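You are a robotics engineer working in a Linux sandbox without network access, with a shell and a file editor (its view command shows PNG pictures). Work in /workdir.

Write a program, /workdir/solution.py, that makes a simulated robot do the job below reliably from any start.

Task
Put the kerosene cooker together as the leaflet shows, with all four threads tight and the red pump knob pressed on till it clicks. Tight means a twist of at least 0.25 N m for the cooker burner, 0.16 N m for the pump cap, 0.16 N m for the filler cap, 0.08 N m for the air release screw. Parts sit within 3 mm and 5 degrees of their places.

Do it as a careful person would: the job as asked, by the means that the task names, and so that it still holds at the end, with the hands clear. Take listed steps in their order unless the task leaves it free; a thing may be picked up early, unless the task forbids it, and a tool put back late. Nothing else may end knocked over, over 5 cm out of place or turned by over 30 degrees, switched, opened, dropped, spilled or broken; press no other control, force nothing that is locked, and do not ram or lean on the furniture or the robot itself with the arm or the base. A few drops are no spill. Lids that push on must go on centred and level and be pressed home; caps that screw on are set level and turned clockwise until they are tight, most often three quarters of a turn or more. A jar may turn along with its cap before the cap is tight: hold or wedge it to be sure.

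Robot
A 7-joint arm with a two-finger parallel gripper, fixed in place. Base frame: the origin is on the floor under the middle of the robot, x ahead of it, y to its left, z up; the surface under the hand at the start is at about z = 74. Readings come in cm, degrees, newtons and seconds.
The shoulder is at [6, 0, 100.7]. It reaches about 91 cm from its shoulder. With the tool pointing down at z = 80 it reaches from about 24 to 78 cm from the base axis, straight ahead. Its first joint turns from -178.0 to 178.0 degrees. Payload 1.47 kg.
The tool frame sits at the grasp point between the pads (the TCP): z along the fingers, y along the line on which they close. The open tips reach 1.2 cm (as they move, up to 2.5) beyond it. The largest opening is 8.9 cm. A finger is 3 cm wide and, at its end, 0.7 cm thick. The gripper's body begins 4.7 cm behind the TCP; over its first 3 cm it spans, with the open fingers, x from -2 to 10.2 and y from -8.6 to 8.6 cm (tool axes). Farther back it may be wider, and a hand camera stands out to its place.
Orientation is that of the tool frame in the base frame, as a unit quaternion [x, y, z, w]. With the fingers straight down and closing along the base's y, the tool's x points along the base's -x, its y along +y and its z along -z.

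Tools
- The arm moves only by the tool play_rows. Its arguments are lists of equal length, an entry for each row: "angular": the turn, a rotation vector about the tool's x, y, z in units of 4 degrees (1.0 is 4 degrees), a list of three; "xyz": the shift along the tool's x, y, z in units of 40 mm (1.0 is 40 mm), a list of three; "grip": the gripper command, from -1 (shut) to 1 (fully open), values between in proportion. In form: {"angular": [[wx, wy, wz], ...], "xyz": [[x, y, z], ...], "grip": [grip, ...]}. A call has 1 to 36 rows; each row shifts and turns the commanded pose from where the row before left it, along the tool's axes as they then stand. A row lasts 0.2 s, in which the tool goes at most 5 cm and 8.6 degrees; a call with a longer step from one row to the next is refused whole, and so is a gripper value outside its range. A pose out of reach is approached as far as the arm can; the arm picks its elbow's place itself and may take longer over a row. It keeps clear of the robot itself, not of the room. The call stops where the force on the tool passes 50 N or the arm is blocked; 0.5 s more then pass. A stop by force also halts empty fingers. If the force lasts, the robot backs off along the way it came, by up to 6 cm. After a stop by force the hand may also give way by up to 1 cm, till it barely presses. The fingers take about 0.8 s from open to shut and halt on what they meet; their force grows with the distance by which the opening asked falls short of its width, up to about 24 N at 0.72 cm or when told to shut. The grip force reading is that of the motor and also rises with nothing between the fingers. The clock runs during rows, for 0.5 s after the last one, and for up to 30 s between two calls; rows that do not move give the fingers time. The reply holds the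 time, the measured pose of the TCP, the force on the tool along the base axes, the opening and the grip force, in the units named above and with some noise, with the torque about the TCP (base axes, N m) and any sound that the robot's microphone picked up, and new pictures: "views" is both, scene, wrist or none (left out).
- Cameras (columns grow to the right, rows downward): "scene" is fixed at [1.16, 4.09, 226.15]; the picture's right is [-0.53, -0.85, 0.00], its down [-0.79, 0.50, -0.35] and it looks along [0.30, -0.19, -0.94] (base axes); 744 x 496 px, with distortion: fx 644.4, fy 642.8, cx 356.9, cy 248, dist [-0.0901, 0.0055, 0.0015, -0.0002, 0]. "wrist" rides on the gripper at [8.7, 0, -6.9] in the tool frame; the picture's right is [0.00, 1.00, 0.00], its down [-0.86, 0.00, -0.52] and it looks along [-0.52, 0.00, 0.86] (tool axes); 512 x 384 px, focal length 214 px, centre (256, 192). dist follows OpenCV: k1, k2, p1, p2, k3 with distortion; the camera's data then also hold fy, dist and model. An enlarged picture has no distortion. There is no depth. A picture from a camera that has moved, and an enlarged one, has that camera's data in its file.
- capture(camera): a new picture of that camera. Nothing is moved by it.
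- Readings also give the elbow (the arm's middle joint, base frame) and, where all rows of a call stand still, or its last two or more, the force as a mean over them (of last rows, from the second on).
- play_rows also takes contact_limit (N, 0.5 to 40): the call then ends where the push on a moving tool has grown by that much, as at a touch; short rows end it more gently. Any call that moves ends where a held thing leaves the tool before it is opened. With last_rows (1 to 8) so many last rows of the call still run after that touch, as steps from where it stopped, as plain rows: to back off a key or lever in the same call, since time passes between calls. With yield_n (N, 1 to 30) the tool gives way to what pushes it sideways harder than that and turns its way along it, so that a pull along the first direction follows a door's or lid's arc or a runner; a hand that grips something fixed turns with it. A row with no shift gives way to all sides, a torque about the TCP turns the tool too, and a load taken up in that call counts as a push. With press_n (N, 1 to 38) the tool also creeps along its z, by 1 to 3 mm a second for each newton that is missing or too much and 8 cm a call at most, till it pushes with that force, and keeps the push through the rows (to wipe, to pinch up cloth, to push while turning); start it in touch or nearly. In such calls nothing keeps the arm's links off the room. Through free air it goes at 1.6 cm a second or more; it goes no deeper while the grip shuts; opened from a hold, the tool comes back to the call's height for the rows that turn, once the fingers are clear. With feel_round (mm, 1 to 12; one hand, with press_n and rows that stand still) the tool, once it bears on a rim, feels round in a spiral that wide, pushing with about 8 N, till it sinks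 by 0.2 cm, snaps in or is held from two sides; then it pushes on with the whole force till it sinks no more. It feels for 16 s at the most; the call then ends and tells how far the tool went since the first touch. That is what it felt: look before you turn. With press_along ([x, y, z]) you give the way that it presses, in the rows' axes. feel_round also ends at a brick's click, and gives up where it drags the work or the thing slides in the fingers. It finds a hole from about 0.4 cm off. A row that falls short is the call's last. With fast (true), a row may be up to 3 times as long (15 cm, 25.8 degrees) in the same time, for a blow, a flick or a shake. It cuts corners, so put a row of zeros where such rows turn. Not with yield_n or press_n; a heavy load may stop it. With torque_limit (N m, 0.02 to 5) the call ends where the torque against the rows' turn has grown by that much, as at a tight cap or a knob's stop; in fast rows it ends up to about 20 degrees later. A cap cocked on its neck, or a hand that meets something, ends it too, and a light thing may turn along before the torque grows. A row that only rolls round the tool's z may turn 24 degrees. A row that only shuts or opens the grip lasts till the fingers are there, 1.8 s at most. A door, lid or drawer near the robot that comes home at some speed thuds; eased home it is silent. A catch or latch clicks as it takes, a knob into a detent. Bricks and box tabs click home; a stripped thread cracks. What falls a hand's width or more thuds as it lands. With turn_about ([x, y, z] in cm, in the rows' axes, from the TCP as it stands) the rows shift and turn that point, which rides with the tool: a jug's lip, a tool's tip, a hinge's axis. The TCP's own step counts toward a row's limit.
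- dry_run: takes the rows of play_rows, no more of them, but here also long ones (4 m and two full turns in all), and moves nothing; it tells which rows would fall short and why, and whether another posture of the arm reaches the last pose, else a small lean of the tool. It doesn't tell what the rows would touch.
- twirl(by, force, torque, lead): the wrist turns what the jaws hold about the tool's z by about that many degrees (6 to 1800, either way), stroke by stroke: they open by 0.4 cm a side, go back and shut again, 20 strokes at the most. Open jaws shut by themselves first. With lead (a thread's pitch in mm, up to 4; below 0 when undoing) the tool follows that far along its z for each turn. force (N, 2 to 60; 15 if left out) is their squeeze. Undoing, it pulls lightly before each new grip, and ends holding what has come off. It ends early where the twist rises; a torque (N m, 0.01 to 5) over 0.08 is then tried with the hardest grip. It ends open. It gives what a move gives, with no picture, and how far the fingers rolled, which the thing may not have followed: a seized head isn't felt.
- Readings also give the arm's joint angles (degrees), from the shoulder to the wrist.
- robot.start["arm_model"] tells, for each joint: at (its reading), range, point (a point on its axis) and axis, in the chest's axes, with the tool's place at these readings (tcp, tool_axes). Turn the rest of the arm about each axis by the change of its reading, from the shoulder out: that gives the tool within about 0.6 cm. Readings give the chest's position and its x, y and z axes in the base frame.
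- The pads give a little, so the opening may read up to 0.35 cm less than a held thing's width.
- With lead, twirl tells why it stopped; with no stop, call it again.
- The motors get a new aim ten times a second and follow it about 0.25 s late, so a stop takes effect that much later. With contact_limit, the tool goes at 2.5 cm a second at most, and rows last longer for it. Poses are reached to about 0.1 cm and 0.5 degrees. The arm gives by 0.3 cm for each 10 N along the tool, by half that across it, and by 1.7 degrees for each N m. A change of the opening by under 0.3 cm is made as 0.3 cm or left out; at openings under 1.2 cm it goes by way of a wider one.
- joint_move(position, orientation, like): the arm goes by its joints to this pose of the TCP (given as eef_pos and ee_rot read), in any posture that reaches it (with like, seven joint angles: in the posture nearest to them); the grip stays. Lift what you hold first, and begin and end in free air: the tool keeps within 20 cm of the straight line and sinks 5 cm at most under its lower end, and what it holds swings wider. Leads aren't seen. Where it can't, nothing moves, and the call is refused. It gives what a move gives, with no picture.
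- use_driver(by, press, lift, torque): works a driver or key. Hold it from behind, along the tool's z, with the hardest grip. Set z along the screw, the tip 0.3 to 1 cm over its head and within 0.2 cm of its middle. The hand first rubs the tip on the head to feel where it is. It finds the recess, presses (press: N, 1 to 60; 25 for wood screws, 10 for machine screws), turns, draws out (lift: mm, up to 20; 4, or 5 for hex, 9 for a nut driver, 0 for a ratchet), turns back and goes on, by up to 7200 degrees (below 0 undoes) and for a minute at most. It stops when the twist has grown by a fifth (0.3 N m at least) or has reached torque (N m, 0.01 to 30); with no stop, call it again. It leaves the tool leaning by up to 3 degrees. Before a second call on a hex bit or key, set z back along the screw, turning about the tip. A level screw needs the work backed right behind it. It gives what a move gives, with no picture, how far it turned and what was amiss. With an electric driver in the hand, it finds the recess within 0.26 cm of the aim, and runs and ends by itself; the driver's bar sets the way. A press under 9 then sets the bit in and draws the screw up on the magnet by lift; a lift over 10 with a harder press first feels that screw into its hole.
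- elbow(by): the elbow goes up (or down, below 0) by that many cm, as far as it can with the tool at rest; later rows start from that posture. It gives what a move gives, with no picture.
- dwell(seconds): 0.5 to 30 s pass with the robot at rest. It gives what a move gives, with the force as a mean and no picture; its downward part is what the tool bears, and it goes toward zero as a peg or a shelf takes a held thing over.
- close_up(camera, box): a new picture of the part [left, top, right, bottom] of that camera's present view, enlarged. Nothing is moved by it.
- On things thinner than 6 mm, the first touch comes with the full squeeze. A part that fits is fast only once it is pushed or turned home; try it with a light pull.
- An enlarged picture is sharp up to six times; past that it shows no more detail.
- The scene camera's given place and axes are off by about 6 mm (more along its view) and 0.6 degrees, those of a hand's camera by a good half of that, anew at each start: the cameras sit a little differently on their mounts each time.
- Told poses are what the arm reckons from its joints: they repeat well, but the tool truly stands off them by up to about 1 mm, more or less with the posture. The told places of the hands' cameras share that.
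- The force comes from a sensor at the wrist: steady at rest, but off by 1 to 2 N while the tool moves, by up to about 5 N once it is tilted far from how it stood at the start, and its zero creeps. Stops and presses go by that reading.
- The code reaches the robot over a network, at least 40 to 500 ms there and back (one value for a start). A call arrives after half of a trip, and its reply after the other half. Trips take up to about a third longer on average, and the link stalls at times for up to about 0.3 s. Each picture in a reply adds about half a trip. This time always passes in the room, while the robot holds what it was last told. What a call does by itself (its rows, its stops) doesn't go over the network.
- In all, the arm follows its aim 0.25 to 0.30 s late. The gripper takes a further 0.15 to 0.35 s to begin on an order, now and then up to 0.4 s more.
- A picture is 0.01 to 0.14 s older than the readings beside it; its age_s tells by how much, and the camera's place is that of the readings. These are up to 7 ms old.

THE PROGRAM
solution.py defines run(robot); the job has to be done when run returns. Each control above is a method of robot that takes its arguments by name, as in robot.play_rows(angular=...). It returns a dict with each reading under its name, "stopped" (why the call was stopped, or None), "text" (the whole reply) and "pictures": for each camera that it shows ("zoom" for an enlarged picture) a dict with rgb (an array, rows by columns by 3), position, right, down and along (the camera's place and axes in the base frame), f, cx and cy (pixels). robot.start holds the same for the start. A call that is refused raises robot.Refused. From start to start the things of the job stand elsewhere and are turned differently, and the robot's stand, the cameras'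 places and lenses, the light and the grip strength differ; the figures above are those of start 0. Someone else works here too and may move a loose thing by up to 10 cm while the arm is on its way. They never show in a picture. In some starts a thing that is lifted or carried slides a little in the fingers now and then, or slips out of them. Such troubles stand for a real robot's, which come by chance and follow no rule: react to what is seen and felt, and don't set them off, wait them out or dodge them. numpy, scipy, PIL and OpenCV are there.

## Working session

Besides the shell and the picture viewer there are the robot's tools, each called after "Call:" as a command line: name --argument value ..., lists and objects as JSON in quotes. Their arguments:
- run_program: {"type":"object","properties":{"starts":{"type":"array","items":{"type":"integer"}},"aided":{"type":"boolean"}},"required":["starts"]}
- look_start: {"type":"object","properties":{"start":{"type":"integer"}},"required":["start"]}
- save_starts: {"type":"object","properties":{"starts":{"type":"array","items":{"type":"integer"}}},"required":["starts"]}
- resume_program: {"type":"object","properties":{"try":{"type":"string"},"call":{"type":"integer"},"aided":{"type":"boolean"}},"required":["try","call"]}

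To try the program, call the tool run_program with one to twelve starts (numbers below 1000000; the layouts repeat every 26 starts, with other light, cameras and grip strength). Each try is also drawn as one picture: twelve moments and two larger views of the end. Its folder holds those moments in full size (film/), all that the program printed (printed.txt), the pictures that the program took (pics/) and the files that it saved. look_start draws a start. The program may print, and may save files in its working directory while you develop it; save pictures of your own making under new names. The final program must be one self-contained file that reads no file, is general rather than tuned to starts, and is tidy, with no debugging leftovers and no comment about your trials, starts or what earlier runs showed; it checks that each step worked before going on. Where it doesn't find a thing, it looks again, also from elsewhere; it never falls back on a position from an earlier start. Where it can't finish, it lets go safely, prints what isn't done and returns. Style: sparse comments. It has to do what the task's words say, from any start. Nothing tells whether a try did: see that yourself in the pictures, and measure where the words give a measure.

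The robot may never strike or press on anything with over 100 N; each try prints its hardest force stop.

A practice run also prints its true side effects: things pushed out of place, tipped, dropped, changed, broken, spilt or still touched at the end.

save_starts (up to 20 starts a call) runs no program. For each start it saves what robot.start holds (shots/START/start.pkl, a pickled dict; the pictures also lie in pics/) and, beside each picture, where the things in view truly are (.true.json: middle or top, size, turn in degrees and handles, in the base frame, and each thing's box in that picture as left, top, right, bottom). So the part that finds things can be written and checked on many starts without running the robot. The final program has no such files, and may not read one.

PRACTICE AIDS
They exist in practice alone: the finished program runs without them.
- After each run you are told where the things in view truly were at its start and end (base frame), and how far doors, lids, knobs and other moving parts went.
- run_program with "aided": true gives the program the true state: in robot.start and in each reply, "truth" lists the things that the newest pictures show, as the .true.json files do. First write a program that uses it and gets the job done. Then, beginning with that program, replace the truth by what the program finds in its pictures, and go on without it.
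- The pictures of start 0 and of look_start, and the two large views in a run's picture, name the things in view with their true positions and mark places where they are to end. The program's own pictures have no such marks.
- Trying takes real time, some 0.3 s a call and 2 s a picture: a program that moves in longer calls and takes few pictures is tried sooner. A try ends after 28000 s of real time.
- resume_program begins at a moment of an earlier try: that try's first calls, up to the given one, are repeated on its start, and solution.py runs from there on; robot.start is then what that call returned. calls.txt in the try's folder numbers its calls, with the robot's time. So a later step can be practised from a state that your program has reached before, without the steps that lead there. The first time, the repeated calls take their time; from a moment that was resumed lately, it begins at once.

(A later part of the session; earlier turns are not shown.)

```bash
cd /workdir && cat src/c_pictures.py src/d_survey.py
```

```text
# ---------------------------------------------------------------- pictures

class Picture:
    """A pinhole picture. mount corrects the told camera; hand is what of the robot may be in the way."""

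    def __init__(self, data, mount=np.zeros(6), hand=Shape()):
        self.rgb, self.f = data['rgb'], data['f']
        self.centre = np.array([data['cx'], data['cy']]) - 0.5
        if 'dist' in data:
            K = np.array([[self.f, 0, self.centre[0]], [0, data['fy'], self.centre[1]], [0, 0, 1]])
            square = K.copy()
            square[1, 1] = self.f
            self.rgb = cv2.undistort(self.rgb, K, np.array(data['dist'], float), None, square)
        axes = np.array([data['right'], data['down'], data['along']]).T
        self.told = pose(data['position'], Rotation.from_matrix(axes).as_matrix())
        self.camera = self.told @ twist(mount)
        self.hand = hand
        self.tone = np.sqrt(self.rgb.astype(np.float32) + 4)
        self.fields = {}

    @property
    def eye(self):
        return self.camera[:3, 3]

    def project(self, points):
        q = (points - self.eye) @ self.camera[:3, :3]
        return self.f * q[..., :2] / np.maximum(q[..., 2:], 0.1) + self.centre

    def scale(self, point):
        """Pixels to a centimetre at that point."""
        return self.f / np.linalg.norm(point - self.eye)

    def frames(self, points, margin=3):
        uv = self.project(points)
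        return ((uv >= margin) & (uv <= np.array(self.rgb.shape[1::-1]) - 1 - margin)).all(-1)

    def outline(self, shape, T, others=Shape()):
        """The shape's edge samples, in its own frame, that this picture shows."""
        edges = shape.outline(apply(inverse(T), self.eye))
        edges = edges[self.frames(apply(T, edges[:, :3]))]
        points = apply(T, edges[:, :3])
        return edges[~(self.hand.hides(points, self.eye, True) | others.hides(points, self.eye))]

    def normals(self, points, tangents):
        t = unit(self.project(points + 0.01 * tangents) - self.project(points))
        return np.stack([t[..., 1], -t[..., 0]], -1)

    def field(self, shrink):
        """Edge directions as doubled angles, of length near 1 on any clear edge."""
        if shrink not in self.fields:
            small = cv2.resize(self.tone, None, fx=1 / shrink, fy=1 / shrink, interpolation=cv2.INTER_AREA)
            small = cv2.GaussianBlur(small, (0, 0), 0.9 if shrink == 1 else 0.6)
            gx, gy = cv2.Sobel(small, -1, 1, 0) / 8, cv2.Sobel(small, -1, 0, 1) / 8
            power = (gx * gx + gy * gy).sum(2)
            power += max(0.1 ** 2, 3 * np.percentile(power, 40)) + 0.15 * cv2.dilate(power, np.ones((3, 3)))
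            self.fields[shrink] = np.dstack([(gx * gx - gy * gy).sum(2) / power, 2 * (gx * gy).sum(2) / power])
        return self.fields[shrink]

    def agreement(self, points, tangents, shifts, grain):
        """For each shift of the samples, the sum of how well they run along edges."""
        shrink = int(2 ** np.clip(np.round(np.log2(grain * self.scale(points.mean(0)))), 0, 4))
        n = self.normals(points, tangents)
        wanted = np.c_[n[:, 0] ** 2 - n[:, 1] ** 2, 2 * n[:, 0] * n[:, 1]].astype(np.float32)
        R = self.camera[:3, :3]
        q = ((points - self.eye) @ R).astype(np.float32) + (shifts @ R).astype(np.float32)[:, None]
        uv = q[..., :2] * (np.float32(self.f / shrink) / q[..., 2:])
        uv += ((self.centre + 0.5) / shrink - 0.5).astype(np.float32)
        return np.einsum('mnk,nk->m', cv2.remap(self.field(shrink), uv, None, cv2.INTER_LINEAR), wanted)

    def edges_near(self, points, tangents, reach):
        """The strongest edge across each sample: its pixel, the normal there, and a weight."""
        scale = self.scale(points.mean(0))
        reach = max(1.5, reach * scale)
        uv, n = self.project(points), self.normals(points, tangents)
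        offsets = np.arange(-reach - 1.5, reach + 1.6, 0.5)
        across = (uv[:, None] + offsets[:, None] * n[:, None]).astype(np.float32)
        smooth = cv2.GaussianBlur(self.tone, (0, 0), max(0.8, 0.012 * scale))
        profile = cv2.remap(smooth, across, None, cv2.INTER_LINEAR, borderMode=cv2.BORDER_REPLICATE)
        slope = np.linalg.norm(profile[:, 2:] - profile[:, :-2], axis=2)
        a, b, c, offsets = slope[:, :-2], slope[:, 1:-1], slope[:, 2:], offsets[2:-2]
        peaks = np.where((b > a) & (b >= c), b * np.exp(-(offsets / reach) ** 2), 0)
        best = np.arange(len(uv)), peaks.argmax(1)
        found = offsets[best[1]] + 0.25 * (a[best] - c[best]) / np.minimum(a[best] - 2 * b[best] + c[best], -1e-6)
        return uv + found[:, None] * n, n / scale, np.clip(peaks[best] / 0.25 - 0.2, 0, 1)


class Match:
    """Fits a shape to pictures. It may shift and turn by span, along and about the axes of pivot."""

    def __init__(self, pictures, shape, T, span, pivot=None, others=Shape()):
        self.pictures, self.shape, self.others = pictures, shape, others
        self.pivot = pose(T[:3, 3]) if pivot is None else pivot
        self.rest = inverse(self.pivot) @ T
        self.span = np.array(span, float)
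        self.x = np.zeros(6)
        self.score = 0.0

    def placed(self, x):
        return self.pivot @ twist(x) @ self.rest

    @property
    def pose(self):
        return self.placed(self.x)

    @property
    def count(self):
        return sum(len(edges) for _, edges in self.sights(self.x))

    def sights(self, x):
        sights = [(p, p.outline(self.shape, self.placed(x), self.others)) for p in self.pictures]
        return [(p, edges) for p, edges in sights if len(edges) >= 8]

    def rate(self, sights, x, shifts, grain):
        T = self.placed(x)
        total = np.zeros(len(shifts))
        for p, edges in sights:
            total += p.agreement(apply(T, edges[:, :3]), edges[:, 3:] @ T[:3, :3].T,
                                 shifts @ self.pivot[:3, :3].T, grain)
        return total / max(20, sum(len(edges) for _, edges in sights))

    def search(self, grain=0.04, fine=0.03):
        """Coarse to fine over the whole span, following up the few best places."""
        lever = np.sqrt((apply(self.rest, self.shape.edges[:, :3]) ** 2).sum(1).mean())
        steps = np.r_[1, 1, 1, np.full(3, np.degrees(1 / lever))]
        while np.prod(2 * np.ceil(self.span / steps / grain) + 1) > 40000:
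            grain *= 1.2
        starts, counts = [self.x], np.ceil(self.span / steps / grain)
        while True:
            axes = [np.arange(-n, n + 1) * s * grain for n, s in zip(counts, steps)]
            shifts = np.array(list(itertools.product(*axes[:3])))
            found = []
            for start in starts:
                sights, seen_at = self.sights(start), start
                for angles in itertools.product(*axes[3:]):
                    x = start + np.r_[0, 0, 0, angles]
                    if np.abs(x - seen_at).max() > 20:
                        sights, seen_at = self.sights(x), x
                    scores = np.concatenate([self.rate(sights, x, part, grain)
                                             for part in np.array_split(shifts, 1 + len(shifts) // 4000)])
                    found += [(scores[i], x + np.r_[shifts[i], 0, 0, 0]) for i in np.argsort(-scores)[:40]]
            found.sort(key=lambda f: -f[0])
            starts = []
            for _, x in found[:400]:
                if len(starts) < 6 and all(np.abs((x - s) / steps).max() > 2.1 * grain for s in starts):
                    starts.append(x)
            if grain <= fine:
                self.score, self.x = found[0]
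                return self
            grain, counts = grain / 2, np.where(self.span > 0, [2, 2, 2, 1, 1, 1], 0)

    def refine(self, mount=None, reaches=(0.08, 0.05, 0.035)):
        """Least squares on the edges; with mount, the camera's seat is fitted too and returned."""
        free = self.span > 0
        count = free.sum()

        def spread(v):
            x = self.x.copy()
            x[free] = v[:count]
            if mount is not None:
                for p in self.pictures:
                    p.camera = p.told @ twist(v[count:])
            return x

        v = np.r_[self.x[free], [] if mount is None else mount]
        loose = np.r_[self.span[free], [] if mount is None else np.ones(6)]
        for reach in reaches:
            T = self.pose
            pairs = [(p, e[:, :3], *p.edges_near(apply(T, e[:, :3]), e[:, 3:] @ T[:3, :3].T, reach))
                     for p, e in self.sights(self.x)]

            def misfit(v):
                T = self.placed(spread(v))
                return np.concatenate([((p.project(apply(T, e)) - uv) * n).sum(1) * w for p, e, uv, n, w in pairs]
                                      + [0.02 * v / loose])

            v = least_squares(misfit, v, loss='cauchy', f_scale=0.4 * reach, x_scale=loose, max_nfev=15).x
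            self.x = spread(v)
        self.score = self.rate(self.sights(self.x), self.x, np.zeros((1, 3)), 0.03)[0]
        return self if mount is None else v[count:]


def locate(pictures, shape, T, span, pivot=None, others=Shape()):
    return Match(pictures, shape, T, span, pivot, others).search().refine()


def calibrate(pictures, body):
    """The hand camera's true seat and the body's pose, from close-ups of the body's fittings."""
    pairs = []
    for p, (shape, spot) in pictures:
        match = Match([p], shape, body @ pose([spot[0], spot[1], 0]), [2.2, 2.2, 0, 0, 0, 0]).search()
        if match.score > 0.4:
            pairs.append((p, spot, p.project(apply(match.pose, [0, 0, spot[2]]))))

    def misfit(v):
        T = body @ twist([v[0], v[1], 0, 0, 0, v[2]])
        errors = []
        for p, spot, uv in pairs:
            p.camera = p.told @ twist(v[3:])
            errors += list((p.project(apply(T, spot)) - uv) / p.scale(apply(T, spot)))
        return np.r_[errors, 0.05 * v[3:]]

    v = least_squares(misfit, np.zeros(9), loss='soft_l1', f_scale=0.1).x
    v = least_squares(misfit, v, loss='cauchy', f_scale=0.05).x
    good = np.hypot(*misfit(v)[:-6].reshape(-1, 2).T) < 0.2
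    if good.sum() < 8:
        raise Trouble('the fittings of the body were not made out')
    match = Match([p for (p, _, _), ok in zip(pairs, good) if ok], BODY, body @ twist([v[0], v[1], 0, 0, 0, v[2]]),
                  [1, 1, 0, 0, 0, 3])
    mount = match.refine(v[3:], (0.12, 0.08, 0.05, 0.035))
    return mount, match.pose



# ---------------------------------------------------------------- finding things on the table

CELL = 0.4
CELLS = np.dstack(np.meshgrid(np.arange(-50, 115, CELL), np.arange(-110, 110, CELL), indexing='ij'))


class Looks:
    """How a thing shows from above: a patch of colour at some height, about the point centre."""

    def __init__(self, shape, colour, height, patch, size, symmetry=1, centre=(0, 0), rest=np.eye(4), spin=0):
        self.shape, self.colour, self.height, self.patch, self.size = shape, colour, height, patch, size
        self.symmetry, self.step = symmetry, min(15, 60 / size)
        self.offset = pose([-centre[0], -centre[1], 0]) @ rest
        self.span = [1 + size / 10, 1 + size / 10, 0, 0, 0, 1.5 * self.step if symmetry > 1 else spin]


def slab(x, y):
    return Shape(solids=[box([-x, -y, -1], [x, y, 1])]), np.hypot(x, y)


def disc(radius):
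    return Shape(solids=[tube(radius, -1, 1)]), radius


LOOKS = {
    'body': [Looks(BODY, 'green', 6, *slab(5.2, 9.9), 360, (17.2, 0))],
    'leaflet': [Looks(LEAFLET, 'paper', 0, *slab(3, 21.5), 360, (3, 0))],
    'holder': [Looks(HOLDER, 'wood', 3.3, *slab(10.5, 3), 180)],
    'block': [Looks(BLOCK, 'wood', 3.7, *slab(2.8, 2.8), 90)],
    'pan support': [Looks(PAN_SUPPORT, 'steel', 1, PAN_SUPPORT.at(pose([0, 0, -1])), 12, 90)],
    'knob': [Looks(KNOB, 'red', 1.5, *disc(1.3))],
    'burner': [Looks(BURNER, 'brass', 4.5, *disc(2.8))],
    'spirit cup': [Looks(CUP, 'brass', 1, *disc(2.7))],
    'pump cap': [Looks(PUMP_CAP, 'brass', 1.2, *disc(1.6))],
    'air screw': [Looks(AIR_SCREW, 'brass', 0.8, *disc(1.2), rest=SCREW_LYING, spin=180),
                  Looks(AIR_SCREW, 'brass', 1.3, *disc(1.0), spin=90)],
    'wind ring': [Looks(WIND_RING, 'steel', 1.8, *disc(2.8))],
    'outer cap': [Looks(OUTER_CAP, 'steel', 2.5, *disc(1.9))],
    'filler cap': [Looks(FILLER_CAP, 'steel', 1.2, *disc(1.6))],
    'inner cap': [Looks(INNER_CAP, 'steel', 2, *disc(1.2))],
}
ALIKE = [['body'], ['leaflet'], ['holder'], ['block'], ['pan support'], ['knob'],
         ['burner', 'spirit cup', 'pump cap', 'air screw'], ['wind ring', 'outer cap', 'filler cap', 'inner cap']]


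class Survey:
    """Overview pictures, sorted by colour and laid flat on the table."""

    def __init__(self, table=None):
        self.views, self.table = [], table

    def add(self, picture):
        r, g, b = np.moveaxis(np.log(cv2.GaussianBlur(picture.rgb.astype(np.float32), (0, 0), 1.3) + 3), 2, 0)
        tint = np.dstack([r - g, g - b, (r + g) / 2])
        if self.table is None:
            self.table = self.warmest_plain(tint[::4, ::4].reshape(-1, 3))
        red, yellow, light = np.moveaxis(tint - self.table, 2, 0)
        masks = {'bare': (np.abs(red) < 0.08) & (np.abs(yellow) < 0.08) & (light > -0.7),
                 'green': red < -0.35, 'red': (red > 0.3) & (yellow < -0.1), 'brass': (yellow > 0.3) & (red > -0.2),
                 'wood': (red > 0.13) & (red < 0.65) & (np.abs(yellow - 0.15) < 0.25),
                 'paper': (np.abs(red) < 0.2) & (yellow < -0.08) & (light > -0.45)}
        masks['steel'] = ~masks['bare'] & (np.abs(red) < 0.3) & (yellow < 0.15) & ((yellow < -0.06) | (light < -0.6))
        u, v = np.meshgrid(np.arange(8, r.shape[1], 16), np.arange(8, r.shape[0], 16))
        rays = unit(np.dstack([u - picture.centre[0], v - picture.centre[1], picture.f + 0 * u]))
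        hidden = picture.hand.hides(apply(picture.camera, 20 * rays.reshape(-1, 3)), picture.eye).reshape(u.shape)
        masks['any'] = cv2.resize(np.uint8(~hidden), r.shape[::-1], interpolation=cv2.INTER_NEAREST) > 0
        self.views.append((picture, {name: np.uint8(255) * (mask & masks['any']) for name, mask in masks.items()}))

    @staticmethod
    def warmest_plain(tints):
        warmth = tints[:, 0] + tints[:, 1]
        level = np.percentile(warmth, 91)
        for _ in range(5):
            tint = np.median(tints[np.abs(warmth - level) < 0.07], 0)
            level = tint[0] + tint[1]
        return tint

    def share(self, colour, height=0.0, points=CELLS):
        """For points at that height, the share of the views in which they have the colour."""
        points = np.dstack([points, np.full(points.shape[:2], TABLE + height)])
        count, seen = np.zeros((2, *points.shape[:2]), np.float32)
        for picture, masks in self.views:
            uv = picture.project(points).astype(np.float32)
            count += cv2.remap(masks[colour], uv, None, cv2.INTER_LINEAR)
            seen += cv2.remap(masks['any'], uv, None, cv2.INTER_LINEAR)
        return count / np.maximum(seen, 255)

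    def table_top(self):
        """For each cell, how far it lies within the table's edge."""
        labels, _ = ndimage.label(ndimage.binary_opening(self.share('bare') > 0.6, iterations=3))
        top = np.zeros(labels.shape, np.uint8)
        if labels.any():
            wide = np.flatnonzero(np.bincount(labels.ravel())[1:] > 150 / CELL ** 2) + 1
            corners = np.argwhere(np.isin(labels, wide) if len(wide) else labels)[:, ::-1]
            cv2.fillConvexPoly(top, cv2.convexHull(np.int32(corners)), 1)
        return CELL * (ndimage.distance_transform_edt(top) - ndimage.distance_transform_edt(1 - top))

    def candidates(self, looks, free, count):
        """The likeliest poses of a patch of that colour and outline with bare table round it."""
        inside, around = self.share(looks.colour, looks.height), self.share('bare', looks.height)
        span = np.arange(-int(looks.size / CELL) - 6, int(looks.size / CELL) + 7) * CELL
        offsets = np.dstack([*np.meshgrid(span, span, indexing='ij'), np.zeros((len(span),) * 2)])
        found = []
        for yaw in np.arange(0, looks.symmetry, looks.step):
            gap = looks.patch.distance(offsets @ turn('z', yaw))
            core, band = np.float32(gap < 0.05), np.float32((gap > 0.7) & (gap < 2))
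            fill = cv2.filter2D(inside, -1, core / core.sum())
            fit = fill * (1 + cv2.filter2D(around - inside, -1, band / band.sum())) * free
            peaks = np.argwhere((fit == cv2.dilate(fit, np.ones((9, 9)))) & (fit > 0.25))
            found += [(fit[i, j], standing(*CELLS[i, j], yaw)) for i, j in peaks]
        best = []
        for fit, T in sorted(found, key=lambda f: -f[0]):
            if len(best) < count and all(apart(T, B) > 2.5 or T[:3, 0] @ B[:3, 0] < 0.9 for _, B in best):
                best.append((fit, T))
        return best

    def find(self, names, others):
        """Poses of the named things away from the others: the best fits first, and no two at one place."""
        coarse = np.dstack([CELLS[::2, ::2], np.full(CELLS[::2, ::2].shape[:2], TABLE + 0.5)])
        free = cv2.resize(np.float32(others.distance(coarse) > 0.6), CELLS.shape[1::-1])
        fits, inland = [], self.table_top()
        for name in names:
            for looks in LOOKS[name]:
                for fit, T in self.candidates(looks, free * (inland > -looks.size / 2), 4 + len(names)):
                    near = sorted([p for p, _ in self.views if p.frames(T[:3, 3])], key=lambda p: apart(p.camera, T))
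                    match = Match(near[:3], looks.shape, T @ looks.offset, looks.span, T, others).search(0.14, 0.04)
                    if match.score > 0.27 and match.count > 0.4 * len(looks.shape.edges):
                        fits.append((match.score + 0.1 * fit, name, match.pose))
        found = {}
        for _, name, T in sorted(fits, key=lambda f: -f[0]):
            if name not in found and all(apart(T, other) > 2.3 for other in found.values()):
                found[name] = T
        return found
```

```bash
cd /workdir && cat src/e_arm.py src/f_parts.py
```

```text
# ---------------------------------------------------------------- the arm

CAMERA = pose([8.675, 0, -6.995], np.array([[0, 1, 0], [-0.8558, 0, -0.5173], [-0.5173, 0, 0.8558]]).T)
WIDEST = 8.89
FOREARM = 6.5


def between(A, B, step=4.0, angle=8.0):
    """Evenly spaced poses from A (left out) to B."""
    shift, spin = B[:3, 3] - A[:3, 3], Rotation.from_matrix(A[:3, :3].T @ B[:3, :3]).as_rotvec(degrees=True)
    n = int(max(1, np.ceil(np.linalg.norm(shift) / step), np.ceil(np.linalg.norm(spin) / angle)))
    return [pose(shift * i / n) @ A @ twist(np.r_[0, 0, 0, spin * i / n]) for i in range(1, n + 1)]


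class Arm:
    def __init__(self, robot):
        self.robot, self.state = robot, robot.start
        self.grip, self.resting = 1.0, False
        self.mount = np.zeros(6)
        self.lens = robot.start['pictures']['wrist']
        model = robot.start['arm_model']
        chest = pose(robot.start['chest position'], np.array(robot.start['chest axes']).T)
        self.zero, self.limits = np.array(model['at']), np.array(model['range'])
        self.pivots, self.axes = apply(chest, model['point']), unit(np.array(model['axis']) @ chest[:3, :3].T)
        self.tool = chest @ pose(model['tcp'], np.array(model['tool_axes']).T)
        self.shoulder = self.pivots[1]

    @property
    def pose(self):
        return pose(self.state['eef_pos'], Rotation.from_quat(self.state['ee_rot']).as_matrix())

    @property
    def opening(self):
        return self.state['opening']

    def polar(self, T):
        """Bearing, distance and height of the tool, its yaw from the bearing, and its lean."""
        out = T[:3, 3] - self.shoulder
        yaw, lean = hand_angles(T)
        return np.array([heading(out), np.hypot(out[0], out[1]), T[2, 3], wrap(yaw - heading(out)), lean])

    def present(self):
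        """polar() of the tool now, its yaw counted the way that the last joint is wound."""
        now = self.polar(self.pose)
        now[3] = wrap(now[3] + self.state['joint angles'][6]) - self.state['joint angles'][6]
        return now

    def from_polar(self, bearing, distance, height, yaw, lean):
        x, y, _ = self.shoulder + turn('z', bearing) @ [distance, 0, 0]
        return pose([x, y, height], hand_axes(bearing + yaw, lean))

    def wrist(self, T):
        """The way from the shoulder to the last joint but one, which stands beside the tool's axis."""
        out = T[:3, 3] - 24.67 * T[:3, 2] - self.shoulder
        return out - 7.6 * unit(out - (out @ T[:3, 2]) * T[:3, 2])

    def slack(self, T):
        """By how much the pose lies within the arm's reach."""
        out = self.wrist(T)
        return min(64.9 - np.linalg.norm(out), np.linalg.norm(out) - 18, np.hypot(out[0], out[1]) - 11)

    def forearm(self, T):
        """Centres of balls of FOREARM's radius that wrap the wrist and the forearm."""
        out = self.wrist(T)
        return self.shoulder + np.array([out - s * (unit(out) - 0.25 * UP) for s in (0, 7, 14)])

    def links(self, joints):
        """The tool's pose, and each joint's point and axis."""
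        T, points, axes = np.eye(4), [], []
        for point, axis, angle in zip(self.pivots, self.axes, joints - self.zero):
            points.append(apply(T, point))
            axes.append(T[:3, :3] @ axis)
            T = T @ pose(point) @ twist(np.r_[0, 0, 0, axis * angle]) @ pose(-point)
        return T @ self.tool, np.array(points), np.array(axes)

    def posture(self, T):
        """Joint angles for the pose with the elbow up, or None."""
        bearing, _, _, yaw, _ = self.polar(T)
        joints = np.array([bearing, 17, 0, 86, 0, 69, -yaw])
        for i in range(50):
            now, points, axes = self.links(joints)
            error = np.r_[T[:3, 3] - now[:3, 3], 20 * cv2.Rodrigues(T[:3, :3] @ now[:3, :3].T)[0].ravel()]
            if i >= 12 and np.linalg.norm(error) < 0.02:
                return joints
            J = np.vstack([np.cross(axes, now[:3, 3] - points).T, 20 * axes.T])
            upright = np.array([0, 0, 1, 0, 0.25, 0, 0]) * (i < 12)
            step = np.linalg.solve(J.T @ J + np.diag(upright + 0.5), J.T @ error - upright * np.radians(joints))
            joints = joints + np.degrees(step) * min(1, 0.35 / (np.abs(step).max() + 1e-9))
            joints = np.clip(joints, self.limits[:, 0] + 4, self.limits[:, 1] - 4)
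        return None

    def call(self, name, **arguments):
        self.state = getattr(self.robot, name)(**arguments)
        self.resting = name == 'dwell'
        return self.state

    def rest(self):
        if not self.resting:
            self.call('dwell', seconds=0.5)

    def follow(self, poses, **options):
        """Plays the poses as rows; returns why it stopped, or None."""
        for first in range(0, len(poses), 36):
            path = [poses[first - 1] if first else self.pose] + poses[first:first + 36]
            steps = [inverse(A) @ B for A, B in zip(path, path[1:])]
            reply = self.call(
                'play_rows', xyz=[(s[:3, 3] / 4).tolist() for s in steps], grip=[self.grip] * len(steps),
                angular=[(Rotation.from_matrix(s[:3, :3]).as_rotvec(degrees=True) / 4).tolist() for s in steps],
                **options)
            if reply['stopped']:
                return reply['stopped']
        return None

    def move(self, goal, step=3.0, **options):
        return self.follow(between(self.pose, goal, step), **options)

    def rise(self, height, step=2.0):
        return self.move(raised(self.pose, height), step)

    def settle(self, goal, point=(0, 0, 0), within=0.06):
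        """Nudges the tool until the point that rides with it is right over its goal: the joints stick."""
        for _ in range(4):
            self.rest()
            error = apply(goal, point) - apply(self.pose, point)
            if np.hypot(error[0], error[1]) < within:
                return
            self.move(pose(error * [0.7, 0.7, 0]) @ self.pose)

    def open(self, width):
        self.grip = float(np.clip(2 * width / WIDEST - 1, -1, 1))
        self.call('play_rows', angular=[[0, 0, 0]], xyz=[[0, 0, 0]], grip=[self.grip])

    def roll(self, degrees, step, lead=0.0, **options):
        """Turns about the tool's z, clockwise from above, and sinks by lead."""
        n = int(np.ceil(abs(degrees) / step))
        return self.call('play_rows', angular=[[0, 0, degrees / n / 4]] * n, xyz=[[0, 0, lead / n / 4]] * n,
                         grip=[self.grip] * n, **options)['stopped']

    def press(self, force, rows=10, **options):
        """Pushes straight down with that force."""
        return self.call('play_rows', angular=[[0, 0, 0]] * rows, xyz=[[0, 0, 0]] * rows, grip=[self.grip] * rows,
                         press_n=force, press_along=(-self.pose[2, :3]).tolist(), **options)

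    def straighten(self, goal):
        """Brings the elbow back up if it has wandered."""
        joints = self.posture(goal)
        if joints is not None and np.abs(joints - self.state['joint angles']).max() > 25:
            try:
                self.call('joint_move', position=goal[:3, 3].tolist(), like=joints.tolist(),
                          orientation=Rotation.from_matrix(goal[:3, :3]).as_quat().tolist())
            except self.robot.Refused:
                pass

    def snap(self, *rows):
        """One picture, pieced together from rows of equal close-ups."""
        self.rest()
        tiles = [[self.robot.close_up(camera='wrist', box=[float(b) for b in window])['pictures']['zoom']
                  for window in row] for row in rows]
        data = dict(tiles[0][0], rgb=np.vstack([np.hstack([tile['rgb'] for tile in row]) for row in tiles]))
        tool = np.array([data['right'], data['down'], data['along']]).T @ CAMERA[:3, :3].T
        data['position'] = self.pose[:3, 3] + tool @ CAMERA[:3, 3]
        return Picture(data, self.mount, gripper(self.opening).at(self.pose))

    def overview(self):
        return self.snap(*[[(x, y, x + 160, y + 120) for x in (96, 256)] for y in (0, 120, 240)])

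    def look(self, points, margin):
        """A close-up round the points, or None if they are out of view."""
        q = apply(inverse(self.pose @ CAMERA @ twist(self.mount)), np.reshape(points, (-1, 3)))
        if q[:, 2].min() < 2:
            return None
        size = np.array(self.lens['rgb'].shape[1::-1])
        uv = self.lens['f'] * q[:, :2] / q[:, 2:] + [self.lens['cx'], self.lens['cy']]
        pad = (self.lens['f'] * margin * np.linalg.norm(q, axis=1) / q[:, 2] ** 2)[:, None]
        low, high = np.clip((uv - pad).min(0), 0, size), np.clip((uv + pad).max(0), 0, size)
        if not ((uv.mean(0) > 0) & (uv.mean(0) < size)).all():
            return None
        half = size / 2 * np.clip(((high - low) / size).max(), 1 / 6, 1)
        middle = np.clip((low + high) / 2, half, size - half)
        return self.snap([np.clip(np.r_[middle - half, middle + half], 0, np.r_[size, size])])



# ---------------------------------------------------------------- the parts and their grips

class Grip:
    """How the fingers take a thing that rests on the table: by that width, at point, their lowest corner at
    the height low. sides are the ways that the hand may face, if it matters; rest is how the thing lies."""

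    def __init__(self, width, low, point=(0, 0), sides=None, rest=np.eye(4), leans=(0, 8, 15, 22, 28, 34, -8, -16)):
        self.width, self.low, self.point, self.sides, self.rest, self.leans = width, low, point, sides, rest, leans

    def tool(self, yaw, lean):
        """The tool's pose in the thing's frame."""
        R, aside = hand_axes(yaw, lean), -0.9 * np.clip(lean / 20, -1, 1) if abs(lean) < 45 else -1.45
        height = self.low + (1.45 - abs(aside)) * abs(np.sin(np.radians(lean)))
        return inverse(self.rest) @ pose(np.r_[self.point, height] - R @ [aside, 0, finger_tip(self.width)], R)


class Thread:
    """The twist that is asked, how far it screws down and its pitch, and the grip and stroke that turn it."""

    def __init__(self, twist, depth, pitch, grip=None, stroke=240):
        self.twist, self.depth, self.pitch, self.grip, self.stroke = twist, depth, pitch, grip, stroke


class Part:
    """seat: its foot's place on the body; entry: how far above that it first meets anything; marks: what it
    passes on its way down; symmetry: the turn that leaves it the same; snap: how far it has to be pressed."""

    def __init__(self, name, shape, grip, seat, entry, marks, symmetry=15, thread=None, snap=0.0):
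        self.name, self.shape, self.grip, self.seat = name, shape, grip, pose(seat)
        self.entry, self.marks, self.symmetry, self.thread, self.snap = entry, marks, symmetry, thread, snap
        self.loose = thread.depth if thread else snap
        self.radius = np.hypot(*shape.edges[:, :2].T).max()
        self.height = shape.edges[:, 2].max()

    def balls(self):
        """Balls that wrap it, in its own frame."""
        if self.shape is PAN_SUPPORT:
            return np.array([(*(turn('z', a) @ [7.5, y, 1]), 1.4) for a in (0, 90, 180, 270)
                             for y in np.arange(-7.5, 7, 2.5)])
        r = min(self.radius, 1.0)
        ring = [turn('z', a) @ [self.radius - r, 0, 0] for a in range(0, 360, 45 if self.radius > 1 else 360)]
        return np.array([(x, y, z, 1.2 * r) for x, y, _ in ring for z in np.arange(0.5 * r, self.height, 1.2)])


LEGS = [f'leg {i + 1}' for i in range(4)]
PARTS = [
    Part('spirit cup', CUP, Grip(5.4, 0.25), (0, 0, 5.2), 1.7, ['stud']),
    Part('burner', BURNER, Grip(4.6, 4.5), (0, 0, 5.5), 1.4, ['stud'], thread=Thread(0.25, 0.6, 0.15)),
    Part('inner cap', INNER_CAP, Grip(2.4, 1.4), (0, 0, 10.1), 1.3, ['burner']),
    Part('outer cap', OUTER_CAP, Grip(3.8, 1.5), (0, 0, 10.1), 2.6, ['burner']),
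    Part('wind ring', WIND_RING, Grip(5.56, 0.8), (0, 0, 9.8), 3.5, ['burner']),
    *[Part(leg, LEG, Grip(1.2, 10.3), (*s, 1.2), 4.0, [f'socket {leg[-1]}']) for leg, s in zip(LEGS, SOCKETS)],
    Part('pan support', PAN_SUPPORT, Grip(0.5, 0.55, (4.85, 0), (0, 180)), (0, 0, 14.0), 1.4, LEGS, 90),
    Part('air screw', AIR_SCREW, Grip(2.96, 1.2, sides=(90, -90)), (*VALVE, 11.2), 1.0, ['valve'],
         thread=Thread(0.08, 0.6, 0.1, Grip(0.5, 1.3), 180)),
    Part('filler cap', FILLER_CAP, Grip(3.2, 0.25), (*FILLER, 11.1), 1.0, ['filler'], thread=Thread(0.16, 0.3, 0.1)),
    Part('plunger', PLUNGER, Grip(0.68, 7.7), (*PUMP, 6.0), 6.2, ['pump']),
    Part('pump cap', PUMP_CAP, Grip(3.2, 0.25), (*PUMP, 11.2), 4.6, ['plunger', 'pump'], thread=Thread(0.16, 0.3, 0.1)),
    Part('knob', KNOB, Grip(2.6, 0.3), (*PUMP, 14.75), 1.1, ['plunger'], snap=0.2),
]
PART = {part.name: part for part in PARTS}
WING_ENDS = Grip(2.96, 0.12, (0, -0.7), (90, -90), SCREW_LYING)
WING_FLIP = Grip(2.96, 0.1, (0, -0.5), (90,), SCREW_LYING, (58,))
FLIP = 96
RISER = Grip(2.25, 3.9, sides=(30, 150, 210, 330))

SHAPES = {'body': BODY, 'holder': HOLDER, 'block': BLOCK, 'leaflet': LEAFLET, **{p.name: p.shape for p in PARTS}}
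MARKS = dict(zip(['stud', 'valve', 'filler', 'pump', 'socket 1', 'socket 2', 'socket 3', 'socket 4'], FITTINGS))
STOCK = {'holder': {leg: pose([x, 0, 0.6]) for leg, x in zip(LEGS, LEG_HOLES)}, 'block': {'plunger': pose([0, 0, 0.6])}}
```

```bash
cd /workdir && cat src/g_scene.py
```

```text
# ---------------------------------------------------------------- where things are, and the ways between them

class Scene:
    def __init__(self, arm):
        self.arm = arm
        self.where = {}
        self.carrier = {}
        self.load = None
        self.tint = self.inland = None

    def scenery(self, *left_out):
        places = {**self.where, self.load[0].name: self.held_pose()} if self.load else self.where
        return sum((SHAPES[name].at(T) for name, T in places.items() if name not in left_out), Shape())

    def carried_by(self, name):
        return [rider for rider, carrier in self.carrier.items() if carrier == name]

    def place(self, name, T):
        """Notes where a thing is; what it carries goes with it."""
        if name in self.where:
            for rider in self.carried_by(name):
                self.where[rider] = T @ inverse(self.where[name]) @ self.where[rider]
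        else:
            for rider, seat in STOCK.get(name, {}).items():
                self.where[rider], self.carrier[rider] = T @ seat, name
        self.where[name] = T

    def held_pose(self):
        return self.arm.pose @ self.load[1]

    # ---- room to move

    def room(self, poses, balls, scenery):
        """For each pose of the tool, the least gap from the scenery to the balls and the forearm."""
        points = np.array([np.vstack([apply(T, balls[:, :3]), self.arm.forearm(T)]) for T in poses])
        return (scenery.distance(points) - np.r_[balls[:, 3], [FOREARM] * 3]).min(1)

    def best_tool(self, tools, opening, scenery, lift):
        """Of these poses of the tool, the one with most room and reach up to lift above it, and its worth."""
        arm = self.arm
        rated = [(min(arm.slack(T), arm.slack(raised(T, lift))), abs(arm.polar(T)[3]), T) for T in tools]
        rated = [r for r in rated if r[0] > 0.7 and r[1] < 152]
        if not rated:
            return -np.inf, None
        gaps = np.min([self.room([raised(T, h) for _, _, T in rated], hand_balls(opening), scenery)
                       for h in (0, 1.5, 3, 5, 8, 12)], 0)
        worth = [4 * min(gap, 0.3) + min(gap, 1.5) + 0.3 * min(slack, 3) - yaw / 300
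                 for gap, (slack, yaw, _) in zip(gaps, rated)]
        return max(worth), rated[int(np.argmax(worth))][2]

    def plan_put(self, part, tool, opening, seat, symmetry):
        """The best pose of the tool that stands the part on the seat, and its worth."""
        nested = [name for name in self.carried_by('body') if apart(self.where[name], seat) < 1 and name != 'pan support']
        return self.best_tool([seat @ pose(R=turn('z', a)) @ tool for a in range(0, 360, symmetry)],
                              opening + 1.2, self.scenery(part.name, *nested), part.entry + 5)

    def plan(self, part, grip, seat, symmetry):
        """The tool's pose at the part from which it is best brought to the seat."""
        here, best = self.where[part.name], (-np.inf, None)
        repeats = [pose(R=turn('z', a)) for a in range(0, 360, 360 if grip.sides and grip.point[0] == 0 else part.symmetry)]
        for lean in grip.leans:
            for side in grip.sides or (0,):
                tool = grip.tool(side, lean)
                worth, take = self.best_tool([here @ R @ tool for R in repeats], grip.width + 1.6,
                                             self.scenery(part.name), max(7, part.entry + 2))
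                worth += self.plan_put(part, tool, grip.width, seat, symmetry)[0] - abs(lean) / 12
                if worth > best[0]:
                    best = worth, take
            if best[0] > 6:
                break
        if best[1] is None:
            raise Trouble(f'the {part.name} is out of reach')
        return best[1]

    def route(self, goal):
        """Up, round the shoulder and down: the lowest such way that is clear."""
        arm = self.arm
        a, b = arm.present(), arm.polar(goal)
        balls, scenery = hand_balls(arm.opening), self.scenery()
        if self.load:
            part, held = self.load
            balls = np.vstack([balls, np.c_[apply(held, part.balls()[:, :3]), part.balls()[:, 3]]])
            scenery = self.scenery(part.name)
        best = None
        for height, inward in itertools.product(np.arange(max(a[2], b[2]), 123, 2.0), (0, 8, 16)):
            length = np.hypot(np.radians(b[0] - a[0]) * max(a[1], b[1]), b[1] - a[1]) + 2 * inward
            n = int(max(1, np.ceil(length / 2.8), np.ceil((abs(b[0] - a[0] + b[3] - a[3]) + abs(b[4] - a[4])) / 7.5)))
            way = []
            for t in np.linspace(0, 1, n + 1):
                bearing, distance, _, yaw, lean = a + t * (b - a)
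                way.append(arm.from_polar(bearing, distance - inward * np.sin(np.pi * t), height, yaw, lean))
            for i in range(1, n):
                while arm.slack(way[i]) < 0.5 and arm.polar(way[i])[1] > 45:
                    way[i] = arm.from_polar(*(arm.polar(way[i]) - [0, 0.7, 0, 0, 0]))
            worth = min(self.room(way, balls, scenery).min(), 1.8) + 5 * min(0, min(arm.slack(T) for T in way) - 0.3)
            if best is None or worth > best[0] + 0.1:
                best = worth, way
            if worth >= 1.8:
                break
        stops = [arm.pose] + best[1] + [goal]
        return [T for A, B in zip(stops, stops[1:]) for T in between(A, B)]

    def travel(self, goal):
        stop = self.arm.follow(self.route(goal))
        if stop:
            raise Trouble(f'stopped on the way ({stop})')
        self.arm.straighten(goal)
        if np.abs(self.arm.pose - goal).max() > 0.25:
            self.arm.move(goal)

    # ---- looking

    def sweep(self, distance=52, height=118, lean=25):
        """Overviews round the arm, as far as the table goes."""
        survey, first = Survey(self.tint), self.arm.present()[0]
        for step in (30, -30):
            bearing = first
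            while step > 0 and not survey.views or self.goes_on(survey, bearing + 0.8 * step):
                bearing += step if survey.views else 0
                self.travel(self.arm.from_polar(bearing, distance, height, 0, lean))
                survey.add(self.arm.overview())
        self.tint = survey.table
        return survey

    def goes_on(self, survey, bearing):
        ray = self.arm.shoulder[:2] + np.outer(np.arange(30, 86), turn('z', bearing)[:2, 0])
        return abs(bearing) < 150 and survey.share('bare', 0, ray[None]).sum() > 6

    def note(self, survey, names):
        """Notes the named things that the survey shows, and gives those that it does not."""
        missing = []
        for group in ALIKE:
            wanted = [name for name in group if name in names]
            if wanted:
                found = survey.find(wanted, self.scenery(*wanted, *[r for w in wanted for r in self.carried_by(w)]))
                for name, T in found.items():
                    if name == 'holder' and name in self.where and T[:3, 0] @ self.where[name][:3, 0] < 0:
                        T = T @ pose(R=turn('z', 180))
                    self.place(name, T)
                missing += [name for name in wanted if name not in found]
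        return missing

    def seek(self, names):
        """Looks for things near where they last were, then all over the table from several distances."""
        if all(name in self.where for name in names):
            survey, (bearing, distance) = Survey(self.tint), self.arm.polar(self.where[names[0]])[:2]
            for aside in (-10, 10):
                self.travel(self.arm.from_polar(bearing + aside, np.clip(distance - 3, 35, 60), 108, 0, 20))
                survey.add(self.arm.overview())
            names = self.note(survey, names)
        for view in ((52, 118, 25), (62, 108, 20), (36, 112, 25)):
            if names:
                names = self.note(self.sweep(*view), names)
        if names:
            raise Trouble(f'not found: {", ".join(names)}')

    def calibrate(self):
        """Finds the hand camera's true seat, and the body exactly."""
        arm, body, pictures = self.arm, self.where['body'], []
        bearing, distance = arm.polar(body @ pose([5, 0, 0]))[:2]
        for aside, yaw in ((12, 0), (12, 115), (-12, -115)):
            self.travel(arm.from_polar(bearing + aside, np.clip(distance, 35, 60), TABLE + 31, yaw, 0))
            for fitting in FITTINGS:
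                picture = arm.look(apply(body, fitting[1]), 3.2)
                if picture is not None:
                    pictures.append((picture, fitting))
        mount, body = calibrate(pictures, body)
        if np.abs(mount).max() > 2:
            raise Trouble('the views of the body do not agree')
        arm.mount = mount
        self.place('body', body)

    def sight(self, shape, T, span, *left_out, pivot=None):
        """Takes a close-up of the shape and fits it."""
        picture = self.arm.look(apply(T, shape.edges[:, :3]), 0.3 + max(span[:2]))
        if picture is None:
            return Match([], shape, T, span, pivot)
        return locate([picture], shape, T, span, pivot, self.scenery(*left_out))
```

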